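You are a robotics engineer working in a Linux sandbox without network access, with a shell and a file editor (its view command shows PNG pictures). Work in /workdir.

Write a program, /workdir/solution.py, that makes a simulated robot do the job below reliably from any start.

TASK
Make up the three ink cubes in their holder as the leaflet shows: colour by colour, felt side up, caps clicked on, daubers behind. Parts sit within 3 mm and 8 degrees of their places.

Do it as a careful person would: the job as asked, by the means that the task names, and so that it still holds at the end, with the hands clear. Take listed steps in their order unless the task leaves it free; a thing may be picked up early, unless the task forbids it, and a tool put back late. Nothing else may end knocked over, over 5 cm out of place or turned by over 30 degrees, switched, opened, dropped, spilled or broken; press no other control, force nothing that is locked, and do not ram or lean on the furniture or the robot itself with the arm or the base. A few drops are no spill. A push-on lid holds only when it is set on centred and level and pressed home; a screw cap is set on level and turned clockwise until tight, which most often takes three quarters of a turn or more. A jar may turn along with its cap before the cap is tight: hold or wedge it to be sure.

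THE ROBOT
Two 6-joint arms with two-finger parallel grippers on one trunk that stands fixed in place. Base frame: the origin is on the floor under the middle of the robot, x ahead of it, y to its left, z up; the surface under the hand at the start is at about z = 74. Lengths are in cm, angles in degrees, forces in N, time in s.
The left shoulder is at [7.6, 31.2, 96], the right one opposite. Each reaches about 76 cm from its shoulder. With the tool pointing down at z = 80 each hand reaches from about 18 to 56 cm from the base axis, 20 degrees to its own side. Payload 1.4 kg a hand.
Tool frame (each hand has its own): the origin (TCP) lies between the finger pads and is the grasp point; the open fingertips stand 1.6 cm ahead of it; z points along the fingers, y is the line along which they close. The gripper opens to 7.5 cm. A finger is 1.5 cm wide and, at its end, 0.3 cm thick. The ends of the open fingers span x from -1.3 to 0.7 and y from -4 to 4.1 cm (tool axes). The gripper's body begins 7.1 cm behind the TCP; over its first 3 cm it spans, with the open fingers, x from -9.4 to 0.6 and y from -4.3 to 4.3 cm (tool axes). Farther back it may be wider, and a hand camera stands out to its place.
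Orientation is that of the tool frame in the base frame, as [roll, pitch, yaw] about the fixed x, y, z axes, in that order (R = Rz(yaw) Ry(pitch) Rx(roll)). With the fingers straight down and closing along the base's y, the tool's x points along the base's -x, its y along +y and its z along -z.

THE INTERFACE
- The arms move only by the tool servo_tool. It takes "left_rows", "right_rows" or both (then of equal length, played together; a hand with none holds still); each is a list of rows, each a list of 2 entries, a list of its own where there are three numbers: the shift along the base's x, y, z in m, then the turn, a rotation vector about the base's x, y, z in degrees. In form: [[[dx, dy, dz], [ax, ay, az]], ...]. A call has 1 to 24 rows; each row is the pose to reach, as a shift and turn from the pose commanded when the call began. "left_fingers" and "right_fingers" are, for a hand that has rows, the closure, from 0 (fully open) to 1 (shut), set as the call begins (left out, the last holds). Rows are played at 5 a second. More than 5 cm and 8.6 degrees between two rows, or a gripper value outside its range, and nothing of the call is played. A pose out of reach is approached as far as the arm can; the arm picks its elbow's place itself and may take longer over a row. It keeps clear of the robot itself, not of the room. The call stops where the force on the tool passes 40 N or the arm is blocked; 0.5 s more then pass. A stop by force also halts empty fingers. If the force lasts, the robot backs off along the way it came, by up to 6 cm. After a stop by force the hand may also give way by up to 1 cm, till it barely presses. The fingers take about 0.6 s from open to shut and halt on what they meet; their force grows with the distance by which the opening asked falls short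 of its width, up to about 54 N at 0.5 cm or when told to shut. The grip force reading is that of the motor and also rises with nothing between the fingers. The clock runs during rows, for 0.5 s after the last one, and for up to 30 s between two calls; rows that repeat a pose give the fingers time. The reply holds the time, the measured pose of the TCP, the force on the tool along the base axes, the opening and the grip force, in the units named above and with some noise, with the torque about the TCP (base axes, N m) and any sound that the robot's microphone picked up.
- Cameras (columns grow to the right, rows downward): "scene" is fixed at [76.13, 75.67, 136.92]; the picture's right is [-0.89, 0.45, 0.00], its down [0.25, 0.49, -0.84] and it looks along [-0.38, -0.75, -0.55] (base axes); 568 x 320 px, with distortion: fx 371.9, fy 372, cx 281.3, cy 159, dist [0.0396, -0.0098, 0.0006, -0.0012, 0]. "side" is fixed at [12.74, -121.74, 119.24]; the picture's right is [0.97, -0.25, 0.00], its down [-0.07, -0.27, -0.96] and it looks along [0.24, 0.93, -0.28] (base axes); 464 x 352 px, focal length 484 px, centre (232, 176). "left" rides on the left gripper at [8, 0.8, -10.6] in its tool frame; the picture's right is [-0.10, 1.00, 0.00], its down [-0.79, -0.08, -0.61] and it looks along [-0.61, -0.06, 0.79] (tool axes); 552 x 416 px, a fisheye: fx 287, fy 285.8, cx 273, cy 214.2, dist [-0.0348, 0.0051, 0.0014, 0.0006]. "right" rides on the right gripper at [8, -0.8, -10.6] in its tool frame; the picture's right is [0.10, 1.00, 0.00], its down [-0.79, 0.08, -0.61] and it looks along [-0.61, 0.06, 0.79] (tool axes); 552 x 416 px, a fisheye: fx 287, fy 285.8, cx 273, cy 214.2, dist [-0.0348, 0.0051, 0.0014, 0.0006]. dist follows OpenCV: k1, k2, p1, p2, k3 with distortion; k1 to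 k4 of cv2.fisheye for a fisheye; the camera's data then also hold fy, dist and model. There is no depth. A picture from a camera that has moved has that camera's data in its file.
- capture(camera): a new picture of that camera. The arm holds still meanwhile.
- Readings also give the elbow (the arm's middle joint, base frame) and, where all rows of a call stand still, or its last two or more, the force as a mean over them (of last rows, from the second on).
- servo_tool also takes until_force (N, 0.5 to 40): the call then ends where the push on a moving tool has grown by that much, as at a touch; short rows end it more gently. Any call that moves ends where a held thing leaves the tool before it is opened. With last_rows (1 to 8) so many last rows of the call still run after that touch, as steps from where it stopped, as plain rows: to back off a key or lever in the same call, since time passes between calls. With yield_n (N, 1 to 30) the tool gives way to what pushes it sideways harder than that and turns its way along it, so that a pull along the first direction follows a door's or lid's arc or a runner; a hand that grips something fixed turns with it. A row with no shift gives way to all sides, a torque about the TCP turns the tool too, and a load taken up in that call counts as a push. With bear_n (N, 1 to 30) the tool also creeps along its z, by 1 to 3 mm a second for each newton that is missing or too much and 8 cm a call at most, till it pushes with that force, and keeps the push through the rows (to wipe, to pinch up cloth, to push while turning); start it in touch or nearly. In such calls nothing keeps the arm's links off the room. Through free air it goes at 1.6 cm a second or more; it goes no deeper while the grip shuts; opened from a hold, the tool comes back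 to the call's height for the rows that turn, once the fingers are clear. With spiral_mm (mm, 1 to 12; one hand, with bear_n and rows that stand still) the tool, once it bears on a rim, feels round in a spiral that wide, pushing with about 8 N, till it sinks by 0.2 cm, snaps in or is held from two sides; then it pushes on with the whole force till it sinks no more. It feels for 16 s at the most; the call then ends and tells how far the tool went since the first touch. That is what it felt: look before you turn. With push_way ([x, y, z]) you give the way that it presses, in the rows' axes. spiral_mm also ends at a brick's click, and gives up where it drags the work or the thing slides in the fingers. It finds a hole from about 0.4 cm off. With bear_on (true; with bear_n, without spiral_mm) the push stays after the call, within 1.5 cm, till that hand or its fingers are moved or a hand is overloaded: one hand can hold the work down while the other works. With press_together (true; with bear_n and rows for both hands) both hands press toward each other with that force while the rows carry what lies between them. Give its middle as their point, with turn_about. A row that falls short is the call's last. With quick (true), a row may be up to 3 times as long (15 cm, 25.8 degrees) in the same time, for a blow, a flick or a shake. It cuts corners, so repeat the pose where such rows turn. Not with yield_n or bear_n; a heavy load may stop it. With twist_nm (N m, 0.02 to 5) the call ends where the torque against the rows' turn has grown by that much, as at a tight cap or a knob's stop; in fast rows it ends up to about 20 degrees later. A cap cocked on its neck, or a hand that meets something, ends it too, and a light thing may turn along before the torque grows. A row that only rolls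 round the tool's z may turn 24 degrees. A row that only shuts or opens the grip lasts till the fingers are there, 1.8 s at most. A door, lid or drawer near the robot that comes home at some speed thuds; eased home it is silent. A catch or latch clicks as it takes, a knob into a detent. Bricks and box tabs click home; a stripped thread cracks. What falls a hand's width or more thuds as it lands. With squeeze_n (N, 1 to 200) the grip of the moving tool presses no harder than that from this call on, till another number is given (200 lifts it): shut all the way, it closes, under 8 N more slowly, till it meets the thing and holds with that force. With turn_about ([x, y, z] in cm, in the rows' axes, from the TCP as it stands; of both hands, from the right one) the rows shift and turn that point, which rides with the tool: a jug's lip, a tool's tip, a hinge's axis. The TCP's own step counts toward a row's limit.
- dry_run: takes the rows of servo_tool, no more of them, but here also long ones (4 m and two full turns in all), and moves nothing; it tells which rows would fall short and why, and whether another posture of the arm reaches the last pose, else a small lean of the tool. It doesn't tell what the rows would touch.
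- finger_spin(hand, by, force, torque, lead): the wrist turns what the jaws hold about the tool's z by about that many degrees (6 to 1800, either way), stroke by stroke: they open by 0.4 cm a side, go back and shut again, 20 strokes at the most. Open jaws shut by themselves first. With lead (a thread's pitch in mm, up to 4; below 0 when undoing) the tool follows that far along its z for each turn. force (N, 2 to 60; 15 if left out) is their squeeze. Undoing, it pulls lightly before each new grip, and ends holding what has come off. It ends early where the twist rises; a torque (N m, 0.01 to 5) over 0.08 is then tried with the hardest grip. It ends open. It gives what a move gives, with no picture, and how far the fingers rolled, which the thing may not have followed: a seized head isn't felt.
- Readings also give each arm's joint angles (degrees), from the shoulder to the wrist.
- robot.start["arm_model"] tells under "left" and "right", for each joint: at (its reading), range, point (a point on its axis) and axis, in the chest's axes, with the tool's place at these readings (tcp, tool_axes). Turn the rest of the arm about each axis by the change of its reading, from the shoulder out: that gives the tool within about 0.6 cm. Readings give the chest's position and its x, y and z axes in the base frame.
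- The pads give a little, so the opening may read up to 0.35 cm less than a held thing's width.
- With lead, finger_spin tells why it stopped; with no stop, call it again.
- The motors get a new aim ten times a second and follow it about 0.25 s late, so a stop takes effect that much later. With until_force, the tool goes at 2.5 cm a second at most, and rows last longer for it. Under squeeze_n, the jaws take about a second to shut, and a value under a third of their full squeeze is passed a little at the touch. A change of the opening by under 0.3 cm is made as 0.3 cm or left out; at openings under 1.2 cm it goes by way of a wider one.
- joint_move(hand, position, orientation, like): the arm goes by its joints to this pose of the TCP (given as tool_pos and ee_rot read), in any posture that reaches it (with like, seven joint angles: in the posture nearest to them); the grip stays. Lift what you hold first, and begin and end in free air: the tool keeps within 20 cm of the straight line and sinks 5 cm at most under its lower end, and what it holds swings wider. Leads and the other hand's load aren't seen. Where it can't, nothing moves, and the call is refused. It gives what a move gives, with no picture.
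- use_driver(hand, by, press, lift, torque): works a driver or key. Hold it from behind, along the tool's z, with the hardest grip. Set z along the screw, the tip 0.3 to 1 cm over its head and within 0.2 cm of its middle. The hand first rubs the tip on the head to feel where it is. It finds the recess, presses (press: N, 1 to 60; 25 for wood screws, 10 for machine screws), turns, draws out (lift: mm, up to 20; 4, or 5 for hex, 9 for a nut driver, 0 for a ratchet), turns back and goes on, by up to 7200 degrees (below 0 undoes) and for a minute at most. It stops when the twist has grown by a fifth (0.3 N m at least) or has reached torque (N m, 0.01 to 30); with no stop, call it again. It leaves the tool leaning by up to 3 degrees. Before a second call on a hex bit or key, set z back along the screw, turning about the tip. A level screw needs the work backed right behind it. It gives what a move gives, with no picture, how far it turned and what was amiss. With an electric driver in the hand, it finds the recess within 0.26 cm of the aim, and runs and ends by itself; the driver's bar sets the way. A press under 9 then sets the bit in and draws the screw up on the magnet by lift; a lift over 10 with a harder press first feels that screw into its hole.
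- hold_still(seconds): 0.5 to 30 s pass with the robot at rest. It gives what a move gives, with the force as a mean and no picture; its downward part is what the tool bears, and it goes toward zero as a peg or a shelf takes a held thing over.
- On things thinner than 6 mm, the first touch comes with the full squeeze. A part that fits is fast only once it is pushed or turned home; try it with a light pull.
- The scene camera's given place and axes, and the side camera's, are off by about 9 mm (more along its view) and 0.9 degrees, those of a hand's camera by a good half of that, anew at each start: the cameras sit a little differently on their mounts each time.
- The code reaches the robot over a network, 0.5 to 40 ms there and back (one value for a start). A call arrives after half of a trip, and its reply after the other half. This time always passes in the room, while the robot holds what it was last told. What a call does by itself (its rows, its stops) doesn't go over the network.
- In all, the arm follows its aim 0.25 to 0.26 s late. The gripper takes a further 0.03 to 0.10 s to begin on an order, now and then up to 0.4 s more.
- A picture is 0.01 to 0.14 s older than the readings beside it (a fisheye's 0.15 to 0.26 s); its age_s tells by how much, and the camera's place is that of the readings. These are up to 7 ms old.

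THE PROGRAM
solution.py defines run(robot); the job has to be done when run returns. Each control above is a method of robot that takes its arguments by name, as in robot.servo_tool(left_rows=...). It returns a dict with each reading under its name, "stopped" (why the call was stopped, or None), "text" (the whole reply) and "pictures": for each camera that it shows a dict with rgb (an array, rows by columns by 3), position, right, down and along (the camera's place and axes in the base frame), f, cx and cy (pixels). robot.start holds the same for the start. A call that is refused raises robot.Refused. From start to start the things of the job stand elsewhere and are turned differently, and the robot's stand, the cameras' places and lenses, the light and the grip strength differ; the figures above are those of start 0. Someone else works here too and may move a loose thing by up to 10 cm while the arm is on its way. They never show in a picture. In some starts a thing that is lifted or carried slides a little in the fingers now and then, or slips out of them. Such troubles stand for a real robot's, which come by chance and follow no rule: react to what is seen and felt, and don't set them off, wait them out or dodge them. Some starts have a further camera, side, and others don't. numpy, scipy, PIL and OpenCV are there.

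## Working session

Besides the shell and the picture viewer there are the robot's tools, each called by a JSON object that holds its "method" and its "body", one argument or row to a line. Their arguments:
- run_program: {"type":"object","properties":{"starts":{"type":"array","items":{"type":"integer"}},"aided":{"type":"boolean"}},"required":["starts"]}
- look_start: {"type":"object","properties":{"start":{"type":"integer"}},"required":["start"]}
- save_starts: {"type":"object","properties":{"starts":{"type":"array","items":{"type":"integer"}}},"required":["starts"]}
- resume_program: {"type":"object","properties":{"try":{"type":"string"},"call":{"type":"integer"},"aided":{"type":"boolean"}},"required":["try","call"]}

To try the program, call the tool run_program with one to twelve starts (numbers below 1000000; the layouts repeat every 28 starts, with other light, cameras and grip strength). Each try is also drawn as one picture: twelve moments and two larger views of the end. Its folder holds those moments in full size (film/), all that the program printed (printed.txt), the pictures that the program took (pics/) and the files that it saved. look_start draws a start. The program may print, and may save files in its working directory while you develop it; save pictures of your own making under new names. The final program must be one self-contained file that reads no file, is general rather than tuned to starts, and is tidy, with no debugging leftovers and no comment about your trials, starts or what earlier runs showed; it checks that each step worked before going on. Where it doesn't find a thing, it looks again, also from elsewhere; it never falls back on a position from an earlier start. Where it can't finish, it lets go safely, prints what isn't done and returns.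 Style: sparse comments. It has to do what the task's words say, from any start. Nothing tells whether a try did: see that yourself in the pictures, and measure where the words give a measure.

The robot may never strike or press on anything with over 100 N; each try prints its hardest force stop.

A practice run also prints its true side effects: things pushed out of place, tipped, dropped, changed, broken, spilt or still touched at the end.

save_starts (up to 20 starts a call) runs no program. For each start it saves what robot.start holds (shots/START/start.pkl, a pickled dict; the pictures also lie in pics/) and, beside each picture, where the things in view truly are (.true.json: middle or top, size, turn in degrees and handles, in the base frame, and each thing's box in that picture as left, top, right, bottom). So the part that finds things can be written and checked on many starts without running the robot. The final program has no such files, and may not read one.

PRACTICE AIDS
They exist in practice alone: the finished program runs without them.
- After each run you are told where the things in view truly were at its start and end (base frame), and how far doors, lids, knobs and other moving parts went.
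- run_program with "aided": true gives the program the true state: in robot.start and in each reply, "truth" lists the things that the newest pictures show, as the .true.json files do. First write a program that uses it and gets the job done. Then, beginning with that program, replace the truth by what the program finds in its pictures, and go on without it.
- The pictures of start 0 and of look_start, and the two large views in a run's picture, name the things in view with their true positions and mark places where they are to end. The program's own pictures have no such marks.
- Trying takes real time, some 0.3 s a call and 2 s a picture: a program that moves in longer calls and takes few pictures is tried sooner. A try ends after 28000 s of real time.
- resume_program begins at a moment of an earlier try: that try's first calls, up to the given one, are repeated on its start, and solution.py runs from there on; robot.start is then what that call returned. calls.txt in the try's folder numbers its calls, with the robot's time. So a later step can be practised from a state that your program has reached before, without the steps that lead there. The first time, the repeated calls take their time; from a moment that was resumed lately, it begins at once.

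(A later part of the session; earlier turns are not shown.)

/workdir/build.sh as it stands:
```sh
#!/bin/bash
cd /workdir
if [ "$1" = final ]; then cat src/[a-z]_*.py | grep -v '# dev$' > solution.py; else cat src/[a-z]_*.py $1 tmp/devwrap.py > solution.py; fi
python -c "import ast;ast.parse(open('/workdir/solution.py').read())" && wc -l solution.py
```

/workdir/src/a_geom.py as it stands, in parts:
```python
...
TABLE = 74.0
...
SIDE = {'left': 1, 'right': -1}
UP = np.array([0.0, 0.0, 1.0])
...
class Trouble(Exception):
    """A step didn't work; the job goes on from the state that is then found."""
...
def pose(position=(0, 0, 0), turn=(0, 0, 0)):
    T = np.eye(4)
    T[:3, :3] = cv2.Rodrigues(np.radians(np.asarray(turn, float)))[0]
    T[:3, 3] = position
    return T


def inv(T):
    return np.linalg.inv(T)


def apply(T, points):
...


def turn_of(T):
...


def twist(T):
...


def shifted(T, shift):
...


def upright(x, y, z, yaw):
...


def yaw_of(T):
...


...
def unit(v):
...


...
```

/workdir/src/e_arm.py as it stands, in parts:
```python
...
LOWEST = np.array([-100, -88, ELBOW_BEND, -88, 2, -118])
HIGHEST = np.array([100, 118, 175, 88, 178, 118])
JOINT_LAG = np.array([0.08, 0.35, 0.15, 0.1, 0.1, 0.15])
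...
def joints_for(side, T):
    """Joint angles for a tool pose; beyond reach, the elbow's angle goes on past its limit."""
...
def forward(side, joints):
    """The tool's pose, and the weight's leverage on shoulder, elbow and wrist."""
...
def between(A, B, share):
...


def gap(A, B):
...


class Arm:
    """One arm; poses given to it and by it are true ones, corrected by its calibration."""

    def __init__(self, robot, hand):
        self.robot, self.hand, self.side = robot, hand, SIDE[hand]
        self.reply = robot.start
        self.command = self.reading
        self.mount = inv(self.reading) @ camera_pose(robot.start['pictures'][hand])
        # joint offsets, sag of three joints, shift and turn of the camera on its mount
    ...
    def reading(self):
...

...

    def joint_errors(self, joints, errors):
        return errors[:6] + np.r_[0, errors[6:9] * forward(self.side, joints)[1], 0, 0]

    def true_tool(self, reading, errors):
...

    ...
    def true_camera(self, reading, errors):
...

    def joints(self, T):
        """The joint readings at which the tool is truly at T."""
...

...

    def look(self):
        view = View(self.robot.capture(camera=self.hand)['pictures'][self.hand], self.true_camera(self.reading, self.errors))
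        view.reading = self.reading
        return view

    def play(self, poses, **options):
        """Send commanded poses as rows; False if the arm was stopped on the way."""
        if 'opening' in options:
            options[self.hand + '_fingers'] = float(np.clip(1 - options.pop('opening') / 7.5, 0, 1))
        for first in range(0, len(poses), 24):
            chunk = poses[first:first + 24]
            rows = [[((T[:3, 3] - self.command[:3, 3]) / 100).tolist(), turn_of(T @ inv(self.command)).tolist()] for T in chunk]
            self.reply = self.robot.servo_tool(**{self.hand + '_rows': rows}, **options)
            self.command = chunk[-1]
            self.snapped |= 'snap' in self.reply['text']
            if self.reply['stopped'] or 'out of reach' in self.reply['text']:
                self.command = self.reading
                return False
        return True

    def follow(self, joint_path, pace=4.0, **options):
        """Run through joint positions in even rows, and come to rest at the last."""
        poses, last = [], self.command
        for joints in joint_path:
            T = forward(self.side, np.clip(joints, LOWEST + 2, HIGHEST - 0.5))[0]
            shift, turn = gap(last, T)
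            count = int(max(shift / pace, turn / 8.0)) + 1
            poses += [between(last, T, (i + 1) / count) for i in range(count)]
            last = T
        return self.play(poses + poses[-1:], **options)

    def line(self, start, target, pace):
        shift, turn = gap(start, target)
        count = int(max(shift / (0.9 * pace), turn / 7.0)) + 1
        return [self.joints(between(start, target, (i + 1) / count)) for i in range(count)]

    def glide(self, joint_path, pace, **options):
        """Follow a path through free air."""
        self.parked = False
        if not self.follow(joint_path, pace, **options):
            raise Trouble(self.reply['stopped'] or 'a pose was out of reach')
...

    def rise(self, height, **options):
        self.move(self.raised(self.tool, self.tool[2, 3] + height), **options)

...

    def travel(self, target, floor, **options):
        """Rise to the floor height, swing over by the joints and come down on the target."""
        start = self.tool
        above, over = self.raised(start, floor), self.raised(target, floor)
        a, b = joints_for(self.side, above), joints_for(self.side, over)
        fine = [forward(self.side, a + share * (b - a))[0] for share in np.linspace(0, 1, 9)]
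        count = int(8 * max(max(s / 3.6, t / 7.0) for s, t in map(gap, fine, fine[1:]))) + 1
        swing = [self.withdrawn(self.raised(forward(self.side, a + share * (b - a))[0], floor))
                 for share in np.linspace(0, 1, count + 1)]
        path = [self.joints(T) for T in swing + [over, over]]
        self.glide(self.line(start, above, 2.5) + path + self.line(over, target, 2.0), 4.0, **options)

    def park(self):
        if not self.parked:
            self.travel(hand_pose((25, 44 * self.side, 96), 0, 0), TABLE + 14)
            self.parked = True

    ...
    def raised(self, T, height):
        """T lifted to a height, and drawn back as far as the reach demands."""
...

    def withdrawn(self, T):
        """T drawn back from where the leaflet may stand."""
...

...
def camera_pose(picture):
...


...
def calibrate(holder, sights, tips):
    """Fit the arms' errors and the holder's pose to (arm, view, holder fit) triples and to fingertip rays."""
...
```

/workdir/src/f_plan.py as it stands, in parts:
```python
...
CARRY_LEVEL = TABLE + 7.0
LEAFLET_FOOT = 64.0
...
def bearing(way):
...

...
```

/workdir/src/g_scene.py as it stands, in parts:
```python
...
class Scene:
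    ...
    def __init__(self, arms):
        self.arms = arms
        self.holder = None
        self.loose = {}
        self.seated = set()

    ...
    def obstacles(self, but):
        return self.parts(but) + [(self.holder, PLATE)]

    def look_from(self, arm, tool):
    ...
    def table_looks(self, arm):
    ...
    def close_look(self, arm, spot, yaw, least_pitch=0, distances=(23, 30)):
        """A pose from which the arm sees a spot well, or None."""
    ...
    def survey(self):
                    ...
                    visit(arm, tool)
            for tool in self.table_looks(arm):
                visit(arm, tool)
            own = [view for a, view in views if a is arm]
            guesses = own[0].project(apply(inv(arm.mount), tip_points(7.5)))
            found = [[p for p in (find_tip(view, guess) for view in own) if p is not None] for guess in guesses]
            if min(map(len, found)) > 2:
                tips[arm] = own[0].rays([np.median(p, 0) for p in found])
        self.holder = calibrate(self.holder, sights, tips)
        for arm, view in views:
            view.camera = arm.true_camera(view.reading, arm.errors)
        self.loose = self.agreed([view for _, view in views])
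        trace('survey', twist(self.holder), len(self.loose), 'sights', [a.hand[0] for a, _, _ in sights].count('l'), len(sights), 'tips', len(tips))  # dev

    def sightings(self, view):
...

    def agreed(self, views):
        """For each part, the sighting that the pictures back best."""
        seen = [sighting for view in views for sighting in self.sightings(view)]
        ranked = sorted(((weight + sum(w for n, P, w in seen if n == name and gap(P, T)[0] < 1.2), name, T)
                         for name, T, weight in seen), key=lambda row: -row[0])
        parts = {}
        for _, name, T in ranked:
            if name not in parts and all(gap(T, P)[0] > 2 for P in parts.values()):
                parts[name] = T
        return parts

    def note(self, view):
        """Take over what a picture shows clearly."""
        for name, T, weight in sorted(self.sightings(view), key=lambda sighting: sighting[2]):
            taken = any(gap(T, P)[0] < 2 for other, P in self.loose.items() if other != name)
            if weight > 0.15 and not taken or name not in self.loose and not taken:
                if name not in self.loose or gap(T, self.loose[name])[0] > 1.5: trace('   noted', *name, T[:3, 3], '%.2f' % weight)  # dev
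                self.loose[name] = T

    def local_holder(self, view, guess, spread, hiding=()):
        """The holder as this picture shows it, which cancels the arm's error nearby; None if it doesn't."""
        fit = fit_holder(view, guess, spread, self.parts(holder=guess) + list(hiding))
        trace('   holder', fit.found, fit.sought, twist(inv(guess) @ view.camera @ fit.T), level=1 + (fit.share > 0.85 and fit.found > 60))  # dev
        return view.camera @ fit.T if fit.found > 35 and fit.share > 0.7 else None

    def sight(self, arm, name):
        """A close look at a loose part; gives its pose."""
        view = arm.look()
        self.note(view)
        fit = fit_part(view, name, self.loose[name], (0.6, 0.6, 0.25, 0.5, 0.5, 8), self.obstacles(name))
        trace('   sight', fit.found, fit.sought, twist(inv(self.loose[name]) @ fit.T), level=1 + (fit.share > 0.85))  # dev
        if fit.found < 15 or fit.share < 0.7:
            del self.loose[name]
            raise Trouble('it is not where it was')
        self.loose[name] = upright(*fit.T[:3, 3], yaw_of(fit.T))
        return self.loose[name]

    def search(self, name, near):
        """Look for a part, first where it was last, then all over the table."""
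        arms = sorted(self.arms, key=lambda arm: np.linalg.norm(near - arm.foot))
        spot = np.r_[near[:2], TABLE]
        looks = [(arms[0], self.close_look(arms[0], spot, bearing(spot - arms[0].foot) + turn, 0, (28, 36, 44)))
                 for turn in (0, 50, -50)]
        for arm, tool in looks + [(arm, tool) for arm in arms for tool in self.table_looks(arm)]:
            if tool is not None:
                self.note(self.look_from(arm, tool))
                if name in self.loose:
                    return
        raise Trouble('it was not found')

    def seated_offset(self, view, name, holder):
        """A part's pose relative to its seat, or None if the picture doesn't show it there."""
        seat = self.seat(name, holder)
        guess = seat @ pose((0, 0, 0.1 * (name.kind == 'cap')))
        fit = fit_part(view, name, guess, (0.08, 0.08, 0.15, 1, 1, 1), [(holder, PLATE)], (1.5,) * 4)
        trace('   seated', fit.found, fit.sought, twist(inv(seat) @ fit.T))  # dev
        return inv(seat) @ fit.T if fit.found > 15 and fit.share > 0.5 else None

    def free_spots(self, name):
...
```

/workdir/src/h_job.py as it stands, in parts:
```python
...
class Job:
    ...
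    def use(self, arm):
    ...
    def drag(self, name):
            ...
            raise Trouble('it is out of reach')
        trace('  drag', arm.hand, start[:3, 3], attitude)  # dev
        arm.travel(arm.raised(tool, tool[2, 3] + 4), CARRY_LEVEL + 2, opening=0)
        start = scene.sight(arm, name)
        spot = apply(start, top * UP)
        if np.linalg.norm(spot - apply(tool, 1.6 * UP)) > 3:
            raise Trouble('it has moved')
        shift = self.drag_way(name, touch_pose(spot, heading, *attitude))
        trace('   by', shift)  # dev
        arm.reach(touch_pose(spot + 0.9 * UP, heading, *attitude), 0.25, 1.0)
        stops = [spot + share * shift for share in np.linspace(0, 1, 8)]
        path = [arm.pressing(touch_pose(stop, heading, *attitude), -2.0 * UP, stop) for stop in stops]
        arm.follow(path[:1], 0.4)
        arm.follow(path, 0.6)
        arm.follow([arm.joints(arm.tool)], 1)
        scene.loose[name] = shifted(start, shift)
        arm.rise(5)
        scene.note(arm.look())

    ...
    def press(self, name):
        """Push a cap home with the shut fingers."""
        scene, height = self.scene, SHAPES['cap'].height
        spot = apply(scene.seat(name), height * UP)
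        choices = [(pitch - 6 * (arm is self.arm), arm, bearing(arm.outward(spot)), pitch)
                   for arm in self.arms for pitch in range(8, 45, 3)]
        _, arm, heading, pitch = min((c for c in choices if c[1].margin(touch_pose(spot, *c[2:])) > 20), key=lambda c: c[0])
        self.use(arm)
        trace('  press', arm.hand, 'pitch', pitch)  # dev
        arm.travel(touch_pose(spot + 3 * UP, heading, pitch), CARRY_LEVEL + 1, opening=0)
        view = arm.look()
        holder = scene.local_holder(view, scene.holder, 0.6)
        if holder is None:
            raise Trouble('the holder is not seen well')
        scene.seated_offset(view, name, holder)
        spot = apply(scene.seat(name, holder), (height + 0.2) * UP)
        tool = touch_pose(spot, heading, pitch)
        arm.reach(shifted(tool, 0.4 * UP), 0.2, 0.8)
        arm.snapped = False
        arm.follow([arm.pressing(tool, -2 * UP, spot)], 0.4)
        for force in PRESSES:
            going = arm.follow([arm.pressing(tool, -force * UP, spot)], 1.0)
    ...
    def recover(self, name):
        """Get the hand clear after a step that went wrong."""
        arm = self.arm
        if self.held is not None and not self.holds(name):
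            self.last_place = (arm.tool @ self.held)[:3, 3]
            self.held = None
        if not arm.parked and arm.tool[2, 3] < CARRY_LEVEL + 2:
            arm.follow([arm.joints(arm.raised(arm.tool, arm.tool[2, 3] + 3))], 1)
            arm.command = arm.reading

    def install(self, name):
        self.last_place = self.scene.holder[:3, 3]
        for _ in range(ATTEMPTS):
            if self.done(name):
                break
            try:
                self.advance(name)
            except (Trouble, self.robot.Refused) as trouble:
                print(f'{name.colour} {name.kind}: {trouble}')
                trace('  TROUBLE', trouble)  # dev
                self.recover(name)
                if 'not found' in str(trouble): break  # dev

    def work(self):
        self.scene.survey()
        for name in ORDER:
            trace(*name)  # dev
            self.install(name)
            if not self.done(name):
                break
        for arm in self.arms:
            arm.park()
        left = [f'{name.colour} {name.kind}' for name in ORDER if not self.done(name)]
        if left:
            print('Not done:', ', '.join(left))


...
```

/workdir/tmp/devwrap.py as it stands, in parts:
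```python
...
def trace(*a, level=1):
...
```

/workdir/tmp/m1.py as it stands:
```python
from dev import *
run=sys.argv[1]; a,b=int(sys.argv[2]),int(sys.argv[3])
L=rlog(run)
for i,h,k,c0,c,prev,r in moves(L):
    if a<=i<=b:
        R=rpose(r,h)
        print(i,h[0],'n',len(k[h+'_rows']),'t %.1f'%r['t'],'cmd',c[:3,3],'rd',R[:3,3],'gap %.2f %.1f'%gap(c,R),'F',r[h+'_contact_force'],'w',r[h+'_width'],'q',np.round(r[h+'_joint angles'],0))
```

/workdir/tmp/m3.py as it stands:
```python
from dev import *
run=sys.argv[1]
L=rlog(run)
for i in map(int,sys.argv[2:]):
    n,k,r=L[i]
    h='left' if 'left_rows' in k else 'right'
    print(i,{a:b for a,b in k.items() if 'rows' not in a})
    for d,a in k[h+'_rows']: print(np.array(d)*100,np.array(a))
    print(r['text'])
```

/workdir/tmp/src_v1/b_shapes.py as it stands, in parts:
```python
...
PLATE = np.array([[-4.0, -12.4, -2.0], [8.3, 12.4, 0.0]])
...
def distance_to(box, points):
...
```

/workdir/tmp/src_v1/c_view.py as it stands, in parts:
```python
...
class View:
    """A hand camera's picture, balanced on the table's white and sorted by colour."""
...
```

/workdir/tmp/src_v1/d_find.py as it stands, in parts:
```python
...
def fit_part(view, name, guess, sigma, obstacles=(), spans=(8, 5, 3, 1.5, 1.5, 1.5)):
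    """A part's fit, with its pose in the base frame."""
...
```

```bash
cd /workdir && python - <<'E'
import re
def sub(f,a,b):
    s=open(f).read(); assert s.count(a)==1,(f,a,s.count(a)); open(f,'w').write(s.replace(a,b))
f='src/e_arm.py'
s=open(f).read()
a=s.index('class Arm:'); b=s.index('    def joint_errors')
s=s[:a]+'''def eased(length):
    """Shares of a way, row by row, that start and stop gently; length counts rows at full speed."""
    for count in range(1, 25):
        rows = np.arange(1, count + 1)
        speeds = np.minimum(np.minimum(rows, rows[::-1]), 4) / 4
        if speeds.sum() >= length:
            break
    return np.cumsum(speeds) / speeds.sum()


class Arm:
    """One arm; poses given to it and by it are true ones, corrected by its calibration."""

    def __init__(self, robot, hand):
        self.robot, self.hand, self.side = robot, hand, SIDE[hand]
        self.take(robot.start)
        self.command = self.reading
        self.mount = inv(self.reading) @ camera_pose(robot.start['pictures'][hand])
        # joint offsets, sag of three joints, shift and turn of the camera on its mount
        self.errors = np.zeros(15)
        self.foot = np.array([6.0, 30 * self.side, 0])
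        self.parked = self.snapped = self.halted = False

    def take(self, reply):
        self.reply, self.width = reply, reply[self.hand + '_width']
        self.reading = pose(reply[self.hand + '_tool_pos'])
        self.reading[:3, :3] = Rotation.from_euler('xyz', reply[self.hand + '_ee_rot'], degrees=True).as_matrix()

    @property
    def tool(self):
        return self.true_tool(self.reading, self.errors)

'''+s[b:]
a=s.index('    def look(self):'); b=s.index('    def rise(self')
s=s[:a]+'''    def look(self):
        picture = self.robot.capture(camera=self.hand)['pictures'][self.hand]
        self.reading = camera_pose(picture) @ inv(self.mount)
        view = View(picture, self.true_camera(self.reading, self.errors))
        view.reading = self.reading
        return view

    def play(self, poses, **options):
        """Send commanded poses as rows; False if the arm was stopped on the way."""
        if 'opening' in options:
            options[self.hand + '_fingers'] = float(np.clip(1 - options.pop('opening') / 7.5, 0, 1))
        for first in range(0, len(poses), 24):
            chunk = poses[first:first + 24]
            rows = [[((T[:3, 3] - self.command[:3, 3]) / 100).tolist(), turn_of(T @ inv(self.command)).tolist()] for T in chunk]
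            self.take(self.robot.servo_tool(**{self.hand + '_rows': rows}, **options))
            self.command = chunk[-1]
            self.snapped |= 'snap' in self.reply['text']
            if self.reply['stopped'] or 'out of reach' in self.reply['text']:
                self.command, self.halted = self.reading, True
                return False
        return True

    def aim(self, joints):
        return forward(self.side, np.clip(joints, LOWEST + 2, HIGHEST - 0.5))[0]

    def follow(self, joint_path, pace, **options):
        """Run through joint positions in even rows, and come to rest at the last."""
        poses, last = [], self.command
        for T in map(self.aim, joint_path):
            shift, turn = gap(last, T)
            count = int(max(shift / pace, turn / 8.0)) + 1
            poses += [between(last, T, (i + 1) / count) for i in range(count)]
            last = T
        return self.play(poses + poses[-1:], **options)

    def line(self, start, target):
        shift, turn = gap(start, target)
        count = int(max(shift / 1.5, turn / 7.0)) + 1
        return [self.joints(between(start, target, (i + 1) / count)) for i in range(count)]

    def glide(self, joint_path, pace, **options):
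        """Follow a path through free air, eased in and out, for the soft joints overshoot."""
        self.parked = False
        path = np.clip([joints_for(self.side, self.command)] + joint_path, LOWEST + 2, HIGHEST - 0.5)
        poses = [self.aim(joints) for joints in path]
        steps = np.c_[np.array(list(map(gap, poses, poses[1:]))) / (pace, 7.5), abs(np.diff(path, axis=0)) / 5.5]
        marks = np.r_[0, np.cumsum(steps.max(1) + 1e-6)]
        legs = int(marks[-1] / 20) + 1
        for leg in range(legs):
            stops = (leg + np.r_[eased(marks[-1] / legs), 1]) * marks[-1] / legs
            if not self.play([self.aim([np.interp(stop, marks, angles) for angles in path.T]) for stop in stops], **options):
                raise Trouble(self.reply['stopped'] or 'a pose was out of reach')
        trace('      gap %.2f %.2f' % gap(self.command, self.reading), level=1 + (gap(self.command, self.reading)[0] < 0.7))  # dev
        if gap(self.command, self.reading)[0] > 1.6 and not self.halted:
            raise Trouble('something is in the way')

    def move(self, target, pace=2.0, **options):
        """Go straight to the target, aiming past it by the joints' friction."""
        path = self.line(self.tool, target)
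        way = path[-1] - joints_for(self.side, self.reading)
        self.glide([q + JOINT_LAG * np.clip(way / 0.5, -1, 1) for q in path], pace, **options)

    def settle(self):
        """A stop leaves the robot's command off the pose that it reports; find it again in free air."""
        for rise in (1.5, -1.5):
            self.glide([joints_for(self.side, shifted(self.command, rise * UP))], 1.0)
            shift, turn = self.reading[:3, 3] - self.command[:3, 3], turn_of(self.reading @ inv(self.command))
            share = 1 if rise > 0 else 0.5
            self.command = between(self.command, self.reading, share)
        self.halted = False

'''+s[b:]
s=s.replace('''            shift, turn = self.reading[:3, 3] - self.command[:3, 3], turn_of(self.reading @ inv(self.command))
            share = 1 if rise > 0 else 0.5
            self.command = between(self.command, self.reading, share)
''','''            self.command = between(self.command, self.reading, share)
''').replace("for rise in (1.5, -1.5):","for rise, share in ((1.5, 1), (-1.0, 0.5)):")
a=s.index('    def travel(self'); b=s.index('    def park(self')
s=s[:a]+'''    def travel(self, target, floor, **options):
        """Rise to the floor height, swing over by the joints and come down on the target."""
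        above, over = self.raised(self.tool, floor), self.raised(target, floor)
        if gap(self.tool, above)[0] > 0.5:
            self.move(above)
        a, b = joints_for(self.side, above), joints_for(self.side, over)
        swing = [self.withdrawn(self.raised(forward(self.side, a + share * (b - a))[0], floor))
                 for share in np.linspace(0, 1, 13)[1:-1]]
        self.glide([self.joints(T) for T in swing + [over]], 4.0, **options)
        if gap(over, target)[0] > 0.3:
            self.move(target)

'''+s[b:]
open(f,'w').write(s)

f='src/h_job.py'
sub(f,'''            arm.follow([arm.joints(arm.raised(arm.tool, arm.tool[2, 3] + 3))], 1)
            arm.command = arm.reading
''','''            arm.follow([arm.joints(arm.raised(arm.tool, arm.tool[2, 3] + 4))], 1)
        if arm.halted:
            arm.settle()
''')
sub(f,'''        trace('   by', shift)  # dev
''','''        trace('   by', shift)  # dev
        spot = spot - 0.3 * unit(shift)
''')
E
grep -n "def reach" -A14 src/e_arm.py
```

```text
193:    def reach(self, target, shift, turn, **options):
194-        """Every move ends a little off by chance, so go on until one ends near enough."""
195-        self.move(target, 1.0, **options)
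196-        for _ in range(8):
197-            off = gap(self.tool, target)
198-            if off[0] < shift and off[1] < turn:
199-                return
200-            now, aim = joints_for(self.side, self.reading), joints_for(self.side, self.command)
201-            self.glide([aim + 0.6 * (self.joints(target) - now)], 1.0)
202-        trace('      unsettled %.2f %.2f' % gap(self.tool, target))  # dev
203-        if gap(self.tool, target)[0] > shift + 0.3:
204-            raise Trouble('something is in the way')
205-
206-    def pressing(self, T, force, point):
207-        """The joint aim at which the soft arm, held at T, pushes on a point with a force."""
```

```bash
cd /workdir && python - <<'E'
def sub(f,a,b):
    s=open(f).read(); assert s.count(a)==1,(f,a,s.count(a)); open(f,'w').write(s.replace(a,b))
f='src/g_scene.py'
sub(f,'''        self.holder = None
        self.loose = {}''','''        self.holder = self.plate = None
        self.loose = {}''')
sub(f,'''        return self.parts(but) + [(self.holder, PLATE)]''','''        return self.parts(but, self.plate) + [(self.plate, PLATE)]''')
sub(f,'''        self.use(arm)
        arm.travel(tool, TABLE + 12, opening=7.5)
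        return arm.look()
''','''        self.use(arm)
        try:
            arm.travel(tool, TABLE + 12, opening=7.5)
        except Trouble:
            arm.recover()
        return arm.look()
''')
sub(f,'''        self.holder = calibrate(self.holder, sights, tips)
        for arm, view''','''        self.holder = self.plate = calibrate(self.holder, sights, tips)
        for arm, view''')
s=open(f).read()
a=s.index('    def agreed('); b=s.index('    def local_holder')
s=s[:a]+'''    def agreed(self, views):
        """For each part, the sighting that the pictures back best; the leaflet's drawings show up by their parallax."""
        seen = [(*sighting, view.camera) for view in views for sighting in self.sightings(view)]
        ranked = []
        for name, T, weight, camera in seen:
            backing = np.array([(w, gap(C, camera)[0]) for n, P, w, C in seen if n == name and gap(P, T)[0] < 1.5])
            if T[0, 3] < LEAFLET_FOOT or backing[:, 1].max() > 10:
                ranked.append((weight + backing[:, 0].sum(), name, T))
        parts = {}
        for _, name, T in sorted(ranked, key=lambda row: -row[0]):
            if name not in parts and all(gap(T, P)[0] > 2 for P in parts.values()):
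                parts[name] = T
        return parts

    def taken(self, T, but):
        return any(gap(T, P)[0] < 2 for name, P in self.loose.items() if name != but)

    def note(self, view):
        """Take over what a picture shows clearly."""
        for name, T, weight in sorted(self.sightings(view), key=lambda sighting: sighting[2]):
            same = name in self.loose and gap(T, self.loose[name])[0] < 3
            if weight > 0.15 and not self.taken(T, name) and (same or T[0, 3] < LEAFLET_FOOT):
                if name not in self.loose or gap(T, self.loose[name])[0] > 1.5: trace('   noted', *name, T[:3, 3], 'was', self.loose[name][:3, 3] if name in self.loose else None, '%.2f' % weight)  # dev
                self.loose[name] = T

'''+s[b:]
a=s.index('    def sight(self'); b=s.index('    def seated_offset')
s=s[:a]+'''    def sight(self, arm, name):
        """A close look at a loose part; gives its pose."""
        view, known = arm.look(), self.loose[name]
        self.note(view)
        if distance_to(PLATE, apply(inv(self.plate), known[:3, 3])) < 10:
            plate = self.local_holder(view, self.holder, 0.8)
            self.plate = self.holder if plate is None else plate
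        fits = [fit_part(view, name, guess, (0.7, 0.7, 0.3, 0.5, 0.5, 8), self.obstacles(name), spans + (8, 5, 3, 1.5, 1.5, 1.5))
                for guess, spans in ((self.loose[name], ()), (known, (16, 11)))]
        fit = max(fits, key=lambda fit: 3 * fit.found - 2 * fit.sought)
        trace('   sight', fit.found, fit.sought, twist(inv(known) @ fit.T), 'z %.2f' % fit.T[2, 3], level=1 + (fit.share > 0.85))  # dev
        if fit.found < 15 or fit.share < 0.7:
            del self.loose[name]
            raise Trouble('it is not where it was')
        self.loose[name] = upright(*fit.T[:3, 3], yaw_of(fit.T))
        return self.loose[name]

    def search(self, name, near):
        """Look for a part, first where it was last, then all over the table."""
        arms = sorted(self.arms, key=lambda arm: np.linalg.norm(near - arm.foot))
        spot, views = np.r_[near[:2], TABLE], []
        looks = [(arms[0], self.close_look(arms[0], spot, bearing(spot - arms[0].foot) + turn, 0, (28, 36, 44)))
                 for turn in (0, 50, -50)]
        for arm, tool in looks + [(arm, tool) for arm in arms for tool in self.table_looks(arm)]:
            if tool is not None:
                views.append(self.look_from(arm, tool))
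                self.note(views[-1])
                self.loose.update({n: T for n, T in self.agreed(views).items() if n not in self.loose and not self.taken(T, n)})
                if name in self.loose:
                    return
        raise Trouble('it was not found')

'''+s[b:]
open(f,'w').write(s)
f='src/e_arm.py'
sub(f,'''    def settle(self):
        """A stop leaves the robot's command off the pose that it reports; find it again in free air."""
        for rise, share in ((1.5, 1), (-1.0, 0.5)):
            self.glide([joints_for(self.side, shifted(self.command, rise * UP))], 1.0)
            self.command = between(self.command, self.reading, share)
        self.halted = False
''','''    def recover(self):
        """Lift the hand clear. A stop leaves the robot's command off the reported pose, so find it again."""
        if self.tool[2, 3] < TABLE + 9:
            self.follow([self.joints(self.raised(self.tool, self.tool[2, 3] + 4))], 1)
        for rise, share in ((1.5, 1), (-1.0, 0.5)) if self.halted else ():
            self.follow([joints_for(self.side, shifted(self.command, rise * UP))], 0.4)
            self.command = between(self.command, self.reading, share)
        self.halted = False
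''')
sub(f," > 1.6 and not self.halted:"," > 1.6:")
f='src/h_job.py'
sub(f,'''        if not arm.parked and arm.tool[2, 3] < CARRY_LEVEL + 2:
            arm.follow([arm.joints(arm.raised(arm.tool, arm.tool[2, 3] + 4))], 1)
        if arm.halted:
            arm.settle()
''','''        for arm in self.arms:
            arm.recover()
''')
sub(f,'''        self.last_place = self.scene.holder[:3, 3]
''','''        self.last_place, self.scene.plate = self.scene.holder[:3, 3], self.scene.holder
''')
E
./build.sh; cat > tmp/tr.sh <<'E'
#!/bin/bash
# tr.sh RUN... : the unusual lines of a trace
for r in "$@"; do echo "== $r"; grep -v '^\.' /workdir/runs/$r/trace.txt | grep -E 'TROUBLE|!!|DOUBT|noted|gap|unsettled|drag|SLID|survey|sight |holder |Error|File|set down' | grep -v 'heard: snap' | cut -c1-170; done
E
chmod +x tmp/tr.sh
```

```text
1452 solution.py
```

{"method": "run_program", "body": {
  "starts": [1,2],
  "aided": true
}}

```text
start 1: the program ran to its end; ended at 425 s after 255 calls; force stops 0; side effects: none; picture: runs/015_start1/film.png
truly, at the start (base frame, cm): orange cube base middle [41.8, -20.1, 75.0], turned -89.0 degrees; orange felt insert middle [35.5, -29.7, 74.7], turned -42.0 degrees; orange ink dauber middle [44.5, 11.5, 76.4], turned -102.0 degrees; purple cube base middle [41.1, -5.8, 75.0], turned -51.0 degrees; purple felt insert middle [77.8, 29.7, 74.7], turned 9.0 degrees; purple ink dauber middle [53.1, -32.8, 76.4], turned -166.0 degrees; teal cube base middle [41.3, 2.7, 75.0], turned -30.0 degrees; teal felt insert middle [61.9, -15.7, 74.7], turned -62.0 degrees; teal ink dauber middle [58.7, -26.6, 76.4], turned 17.0 degrees; orange cube cap middle [47.0, 24.3, 74.8], turned 18.0 degrees; purple cube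 cap middle [42.5, -13.1, 74.8], turned -101.0 degrees; teal cube cap middle [54.6, 24.7, 74.8], turned 88.0 degrees
truly, at the end (base frame, cm): orange cube base middle [51.8, 2.4, 76.4], turned -90.0 degrees; orange felt insert middle [35.5, -29.7, 74.7], turned -42.0 degrees; orange ink dauber middle [44.5, 11.5, 76.4], turned -102.0 degrees; purple cube base middle [51.8, -5.0, 76.4], turned -89.0 degrees; purple felt insert middle [75.9, 29.6, 75.4], turned 6.0 degrees; purple ink dauber middle [53.1, -32.8, 76.4], turned -166.0 degrees; teal cube base middle [51.8, -12.6, 76.4], turned -90.0 degrees; teal felt insert middle [51.7, -12.6, 77.4], turned -90.0 degrees; teal ink dauber middle [58.7, -26.6, 76.4], turned 17.0 degrees; orange cube cap middle [47.0, 24.3, 74.8], turned 18.0 degrees; purple cube cap middle [42.5, -13.1, 74.8], turned -101.0 degrees; teal cube cap middle [54.6, 24.7, 74.8], turned 88.0 degrees
purple felt: it is not where it was
purple felt: it is not where it was
purple felt: it is not where it was
purple felt: it is not where it was
purple felt: it is not where it was
purple felt: it is not where it was
Not done: purple felt, orange felt, teal cap, purple cap, orange cap, teal dauber, purple dauber, orange dauber
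calls 256 pics 65 cpu 10

start 2: the program ran to its end; ended at 628 s after 431 calls; force stops 0; side effects: none; picture: runs/015_start2/film.png
truly, at the start (base frame, cm): orange cube base middle [25.6, -12.3, 75.0], turned 101.0 degrees; orange felt insert middle [47.4, -43.8, 74.7], turned -120.0 degrees; orange ink dauber middle [60.6, 10.1, 76.4], turned -79.0 degrees; purple cube base middle [54.4, 11.9, 75.0], turned 31.0 degrees; purple felt insert middle [60.5, -1.7, 74.7], turned 106.0 degrees; purple ink dauber middle [58.5, -25.6, 76.4], turned 132.0 degrees; teal cube base middle [29.7, -0.6, 75.0], turned 53.0 degrees; teal felt insert middle [49.0, -25.2, 74.7], turned -71.0 degrees; teal ink dauber middle [57.2, -8.9, 76.4], turned 8.0 degrees; orange cube cap middle [37.2, 8.0, 74.8], turned 117.0 degrees; purple cube cap middle [36.3, -19.3, 74.8], turned 90.0 degrees; teal cube cap middle [58.9, 20.5, 74.8], turned -69.0 degrees
truly, at the end (base frame, cm): orange cube base middle [46.8, 2.5, 76.3], turned 180.0 degrees; orange felt insert middle [46.7, 2.5, 77.4], turned -90.0 degrees; orange ink dauber middle [52.6, 2.5, 77.7], turned -63.0 degrees; purple cube base middle [46.8, -5.0, 76.3], turned 90.0 degrees; purple felt insert middle [46.8, -5.0, 77.4], turned 89.0 degrees; purple ink dauber middle [52.6, -5.0, 77.7], turned 133.0 degrees; teal cube base middle [46.8, -12.5, 76.3], turned 0.0 degrees; teal felt insert middle [46.8, -12.6, 77.4], turned -90.0 degrees; teal ink dauber middle [52.6, -12.5, 77.7], turned -21.0 degrees; orange cube cap middle [46.8, 2.5, 77.7], turned 180.0 degrees; purple cube cap middle [46.8, -5.0, 77.7], turned 90.0 degrees; teal cube cap middle [46.8, -12.5, 77.7], turned -90.0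 degrees
purple felt: the grip has to be planned anew
calls 432 pics 104 cpu 15
```

```bash
cd /workdir; tmp/tr.sh 015_start1 015_start2
```

```text
== 015_start1
   37       gap 1.23 1.71
   60 survey [53.27 -3.15 76.00  0.00  0.00  2.03] 12 sights 6 14 tips 2
  115    holder 23 25 [-0.00 -0.13 -0.04 -0.53  0.10 -0.17]
  133       gap 0.78 0.96
  148       gap 0.71 0.83
  150       gap 1.07 1.21
  151       gap 1.46 1.89
  166   drag left [77.86 32.85 74.00] (48, np.float64(-90.0))
  180    sight 0 47 [ 0.00 -0.00  0.00 -0.00 -0.00 -0.00] z 73.63
  180   TROUBLE it is not where it was
  195   drag left [75.92 32.69 74.00] (42, np.float64(-90.0))
  199    sight 18 46 [ 0.21  0.01 -0.14 -0.09  0.00 13.91] z 73.86
  199   TROUBLE it is not where it was
  208   drag left [76.10 32.48 74.00] (42, np.float64(-90.0))
  212    sight 25 45 [ 0.09  0.15 -0.08 -0.05 -0.01  9.30] z 73.92
  212   TROUBLE it is not where it was
  221   drag left [76.08 32.54 74.00] (42, np.float64(-90.0))
  225    sight 24 46 [ 0.06  0.11 -0.10 -0.05 -0.02  4.94] z 73.90
  225   TROUBLE it is not where it was
  234   drag left [76.06 32.52 74.00] (42, np.float64(-90.0))
  238    sight 22 45 [ 0.30  0.37 -0.46 -0.12 -0.01 10.74] z 73.54
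  238   TROUBLE it is not where it was
  240       gap 0.70 0.62
  247   drag left [76.02 32.59 74.00] (42, np.float64(-90.0))
  251    sight 24 45 [-0.02 -0.02 -0.30 -0.03  0.03  8.84] z 73.70
  251   TROUBLE it is not where it was
== 015_start2
   58 survey [46.99 -3.80 76.00  0.00  0.00  1.24] 12 sights 7 16 tips 2
   92       gap 0.71 0.88
  135    DOUBT
  160       gap 0.93 0.85
  162    noted teal cap [59.85 24.53 74.00] was [58.10 21.66 74.00] 0.18
  162    noted orange dauber [61.93 13.44 74.00] was [60.15 11.43 74.00] 0.20
  162    noted purple felt [61.79  0.71 74.00] was [59.88  0.09 74.00] 0.52
  162   TROUBLE the grip has to be planned anew
  166    noted teal cap [58.80 22.79 74.00] was [59.85 24.53 74.00] 0.26
  166    noted orange dauber [60.70 12.08 74.00] was [61.93 13.44 74.00] 0.43
  166    holder 48 51 [ 0.11  0.35  0.28 -0.02  0.53  0.06]
  177   set down right [30.00  0.00 74.00]
  178       gap 0.77 0.55
  280    holder 41 45 [-0.04 -0.21 -0.04 -0.33  0.20 -0.17]
  317    holder 44 46 [-0.55 -0.19  0.28  0.22 -0.28  0.10]
  382    holder 37 38 [ 0.20  0.06 -0.21  0.11  0.28 -0.09]
  403    holder 80 96 [ 0.07 -0.38 -0.68 -0.15 -0.23 -0.02]
```

```bash
cd /workdir/tmp && awk '$1>=164 && $1<=181 || ($1=="." && $2>=164 && $2<=181)' ../runs/015_start1/trace.txt | cut -c1-150; python m1.py 015_start1 166 181; python show.py 015_start1 170 177 180 199 full
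```

```text
. 164    holder 235 235 [ 0.08 -0.07  0.11  0.05 -0.12 -0.09]
  164    seated 43 46 [ 0.04 -0.06  0.00 -0.03  0.63  0.40]
  164 purple felt
. 165       gap 0.51 0.64
. 166       gap 0.11 0.32
  166   drag left [77.86 32.85 74.00] (48, np.float64(-90.0))
. 168       gap 0.24 0.17
. 169       gap 0.24 0.16
. 170    sight 46 46 [ 0.03  0.02 -0.37 -0.03  0.01  4.74] z 73.63
  170    by [-8.57  2.74  0.00]
. 171       gap 0.48 0.23
. 175       gap 0.57 0.50
  176   pick left [68.75 35.51 76.03] heading 11 pitch 40 open 4.6 cost 3.3
. 177       gap 0.63 0.46
. 178       gap 0.33 0.68
. 179       gap 0.38 0.47
  180    sight 0 47 [ 0.00 -0.00  0.00 -0.00 -0.00 -0.00] z 73.63
  180   TROUBLE it is not where it was
166 r n 16 t 237.4 cmd [ 22.89 -43.67  95.74] rd [ 23.   -43.67  95.74] gap 0.11 0.3 F [0.4, 0.6, 0.5] w 3.58 q [-32.   0.   0. 110.  74.  90. -33.]
167 l n 20 t 241.9 cmd [66.37 37.57 87.49] rd [66.35 37.8  87.95] gap 0.52 0.3 F [0.4, 0.2, 0.4] w 0.0 q [-12.  54.   0.  56.  33.  88.  58.]
168 l n 20 t 246.5 cmd [77.21 29.76 83.84] rd [77.2  29.84 84.07] gap 0.24 0.2 F [-5.2, -1.0, 0.0] w 0.0 q [-4. 78.  0. 30. 23. 87. 90.]
169 l n 5 t 248.0 cmd [77.11 29.74 80.91] rd [77.08 29.84 81.13] gap 0.24 0.2 F [-0.9, -0.4, 0.3] w 0.0 q [-4. 80.  0. 32. 19. 87. 90.]
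171 l n 8 t 250.2 cmd [77.51 29.67 77.68] rd [77.65 29.84 78.11] gap 0.48 0.2 F [-1.2, -0.3, -0.6] w 0.0 q [-4. 89.  0. 21. 21. 87. 90.]
172 l n 10 t 252.8 cmd [76.37 29.71 74.61] rd [77.58 29.82 77.06] gap 2.73 3.9 F [0.8, 0.0, 2.4] w 0.0 q [-4. 90.  0. 22. 19. 87. 90.]
173 l n 23 t 257.9 cmd [67.89 32.78 74.7 ] rd [68.69 32.53 75.56] gap 1.20 2.1 F [0.7, -0.2, 0.6] w 0.0 q [ -8.  64.   0.  79. -10.  84.  87.]
174 l n 3 t 259.0 cmd [68.69 32.53 75.56] rd [68.72 32.49 75.61] gap 0.07 0.2 F [1.0, -0.1, 0.1] w 0.0 q [ -8.  64.   0.  78. -10.  84.  87.]
175 l n 7 t 260.9 cmd [68.71 32.49 80.86] rd [68.59 32.44 80.3 ] gap 0.57 0.5 F [1.2, -1.1, -0.7] w 0.0 q [-8. 57.  0. 80. -4. 84. 87.]
177 l n 6 t 262.7 cmd [68.93 32.29 83.94] rd [68.84 32.27 83.31] gap 0.63 0.5 F [0.2, -0.5, 0.3] w 0.0 q [-8. 54.  0. 78.  1. 84. 87.]
178 l n 22 t 267.7 cmd [69.36 32.6  83.48] rd [69.45 32.68 83.79] gap 0.33 0.7 F [-1.9, 0.3, -0.1] w 7.49 q [-2. 64.  0. 46. 29. 94.  8.]
179 l n 5 t 269.2 cmd [69.26 32.59 81.06] rd [69.36 32.66 81.42] gap 0.38 0.5 F [-1.1, 0.1, 0.1] w 7.49 q [-2. 66.  0. 47. 26. 94.  8.]
181 l n 6 t 270.9 cmd [69.45 32.65 85.38] rd [69.45 32.68 84.95] gap 0.43 0.2 F [0.8, 0.5, -0.9] w 7.49 q [-2. 65.  0. 41. 33. 94.  8.]
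```

View /workdir/tmp/a.png

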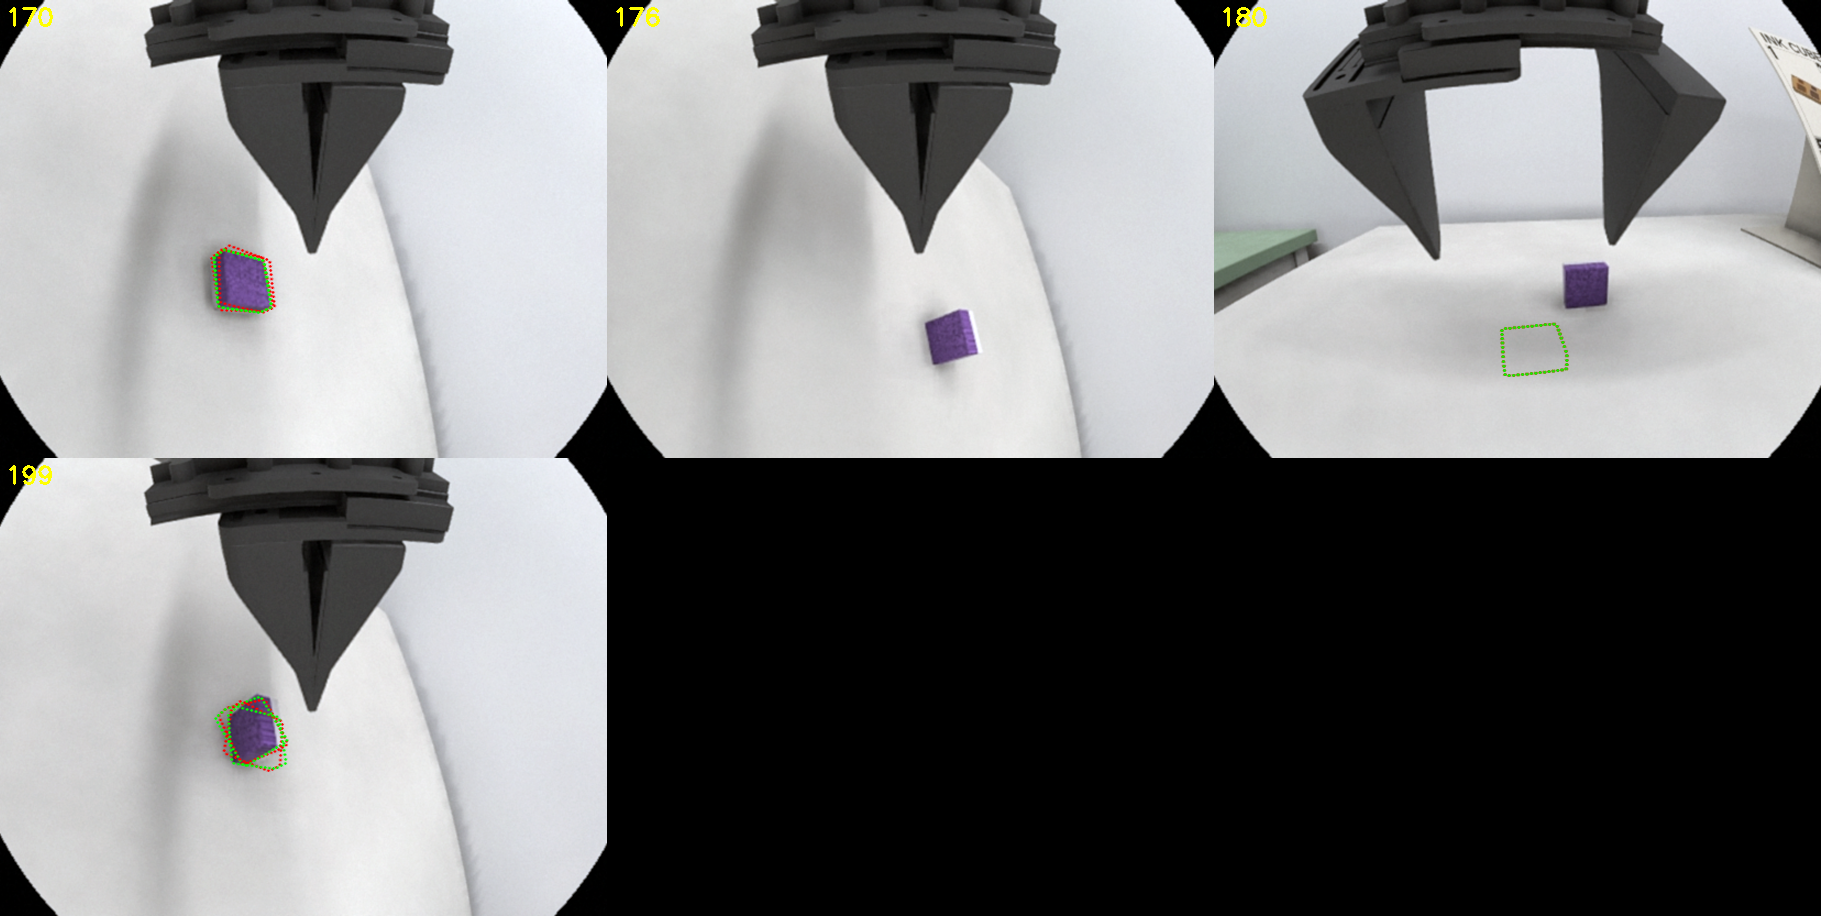

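```bash
cd /workdir/tmp && python m1.py 015_start1 35 38;  python m1.py 015_start1 146 156; python m3.py 015_start1 151 | head -22; grep -A3 -B6 DOUBT ../runs/015_start2/trace.txt; grep -A12 '^ *15[89] ' ../runs/015_start2/trace.txt | head -24;  python show.py 015_start2 135 162 166 full
```

```text
36 r n 5 t 53.5 cmd [49.11 -2.91 85.78] rd [49.14 -2.89 85.83] gap 0.06 0.0 F [0.9, 1.2, 0.8] w 7.5 q [ 34.  67.   0.  27.  82. 108.  65.]
37 r n 12 t 56.4 cmd [48.28 -5.74 85.59] rd [47.65 -6.12 84.6 ] gap 1.23 1.7 F [-2.3, -1.1, -0.2] w 7.5 q [ 32.  45.   0.  72.  47. 103.  29.]
38 r n 4 t 57.7 cmd [48.2  -5.79 84.07] rd [48.29 -5.69 84.42] gap 0.38 0.4 F [-1.4, 0.4, -0.4] w 7.5 q [ 32.  45.   0.  73.  45. 104.  29.]
146 r n 2 t 207.8 cmd [ 62.56 -16.09  76.27] rd [ 62.5  -16.06  76.07] gap 0.21 0.2 F [0.1, 0.5, -0.1] w 4.0 q [ 13.  71.   0.  45.  39.  82. -15.]
147 r n 6 t 210.1 cmd [ 62.56 -16.09  76.27] rd [ 62.63 -16.01  76.32] gap 0.12 0.4 F [-0.2, 0.5, -0.5] w 2.69 q [ 13.  70.   0.  45.  38.  82. -15.]
148 r n 6 t 211.8 cmd [ 62.76 -15.98  80.72] rd [ 62.59 -16.02  80.03] gap 0.71 0.8 F [1.1, 0.2, -0.7] w 2.69 q [ 13.  68.   0.  40.  46.  82. -15.]
150 r n 6 t 213.6 cmd [ 62.66 -16.02  83.72] rd [ 62.58 -16.03  82.65] gap 1.07 1.2 F [3.8, 0.8, -0.6] w 2.69 q [ 13.  71.   0.  29.  55.  82. -15.]
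151 r n 14 t 216.9 cmd [ 52.   -13.11  83.27] rd [ 51.22 -13.63  82.15] gap 1.46 1.9 F [-2.8, -1.8, -0.7] w 2.69 q [ 22.  41.   0.  86.  30. 101.  17.]
152 r n 4 t 218.2 cmd [ 51.96 -13.1   81.58] rd [ 52.08 -13.11  81.88] gap 0.33 0.5 F [-0.2, 0.2, 0.1] w 2.69 q [ 22.  42.   0.  86.  27. 101.  17.]
154 r n 8 t 220.4 cmd [ 51.97 -13.07  80.14] rd [ 51.8  -13.07  79.8 ] gap 0.38 0.4 F [2.0, 0.8, -1.0] w 2.69 q [21. 39.  0. 99. 10. 98. 18.]
155 r n 2 t 221.3 cmd [ 52.04 -13.07  80.2 ] rd [ 51.8  -13.09  79.77] gap 0.50 0.5 F [1.3, 0.1, 0.1] w 2.69 q [21. 39.  0. 99. 10. 98. 18.]
156 r n 2 t 222.3 cmd [ 52.11 -13.06  80.29] rd [ 51.9  -13.1   79.86] gap 0.48 0.6 F [0.0, 0.8, -1.1] w 2.69 q [21. 39.  0. 99. 10. 98. 18.]
151 {}
[-0.17  0.13 -0.03] [-0.1   0.14 -0.66]
[-0.53  0.37 -0.09] [-0.31  0.41 -1.98]
[-1.11  0.74 -0.07] [-0.59  0.66 -4.03]
[-1.95  1.21 -0.03] [-0.95  0.89 -6.77]
[-2.87  1.62 -0.01] [-1.28  1.01 -9.53]
[-3.87  1.99 -0.02] [ -1.57   1.03 -12.28]
[-4.96  2.3  -0.04] [ -1.83   0.94 -15.04]
[-6.11  2.55 -0.09] [ -2.05   0.75 -17.79]
[-7.33  2.74 -0.16] [ -2.23   0.46 -20.54]
[-8.62  2.86 -0.26] [ -2.35   0.07 -23.28]
[-9.63  2.9  -0.35] [ -2.41  -0.28 -25.32]
[-10.31   2.91  -0.41] [ -2.43  -0.55 -26.68]
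[-10.66   2.91  -0.45] [ -2.44  -0.69 -27.36]
[-10.66   2.91  -0.45] [ -2.44  -0.69 -27.36]
t: 216.9
left_tool_pos: [25.37, 44.2, 96.47]
left_ee_rot: [179.6, 0.0, -177.3]
left_contact_force: [-0.8, 0.1, 1.0]
left_moment: [0.02, -0.02, -0.02]
left_width: 7.5
left_gripper_force: 0.1
. 130       push [-0.17 -0.02  0.11 -0.50  0.51  0.08] corner [-0.17 -0.02 -0.64]
. 131    holder 195 196 [-0.12 -0.09 -0.12  0.20 -0.05 -0.17]
  131    sunk [-0.06  0.05  0.21 -0.64  0.49  0.17]
. 134       gap 0.37 0.39
. 135    holder 216 217 [ 0.15  0.08  0.24 -0.24 -0.05  0.11]
  135    seated 18 41 [-0.01  0.00 -0.01 -0.03 -0.06 -0.20]
  135    DOUBT
  135 teal felt
. 136       gap 0.28 0.59
. 137       gap 0.12 0.53
  159    seated 36 43 [ 0.03 -0.01 -0.05 -0.24 -0.05  0.17]
  159 purple felt
  159   pick right [59.47 -0.09 76.49] heading 24 pitch 30 open 4.6 cost 4.9
  160       gap 0.93 0.85
. 161       gap 0.23 0.39
  162    noted teal cap [59.85 24.53 74.00] was [58.10 21.66 74.00] 0.18
  162    noted orange dauber [61.93 13.44 74.00] was [60.15 11.43 74.00] 0.20
  162    noted purple felt [61.79  0.71 74.00] was [59.88  0.09 74.00] 0.52
. 162    holder 100 103 [ 0.52  0.54  0.49  0.30 -0.62 -0.13]
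. 162    sight 39 39 [ 1.33 -0.24  0.55 -0.04 -0.37 -7.41] z 74.55
  162   TROUBLE the grip has to be planned anew
  163   pick right [60.70  0.26 77.00] heading 17 pitch 35 open 4.6 cost 3.8
. 164       gap 0.18 0.16
. 165       gap 0.12 0.18
  166    noted teal cap [58.80 22.79 74.00] was [59.85 24.53 74.00] 0.26
```

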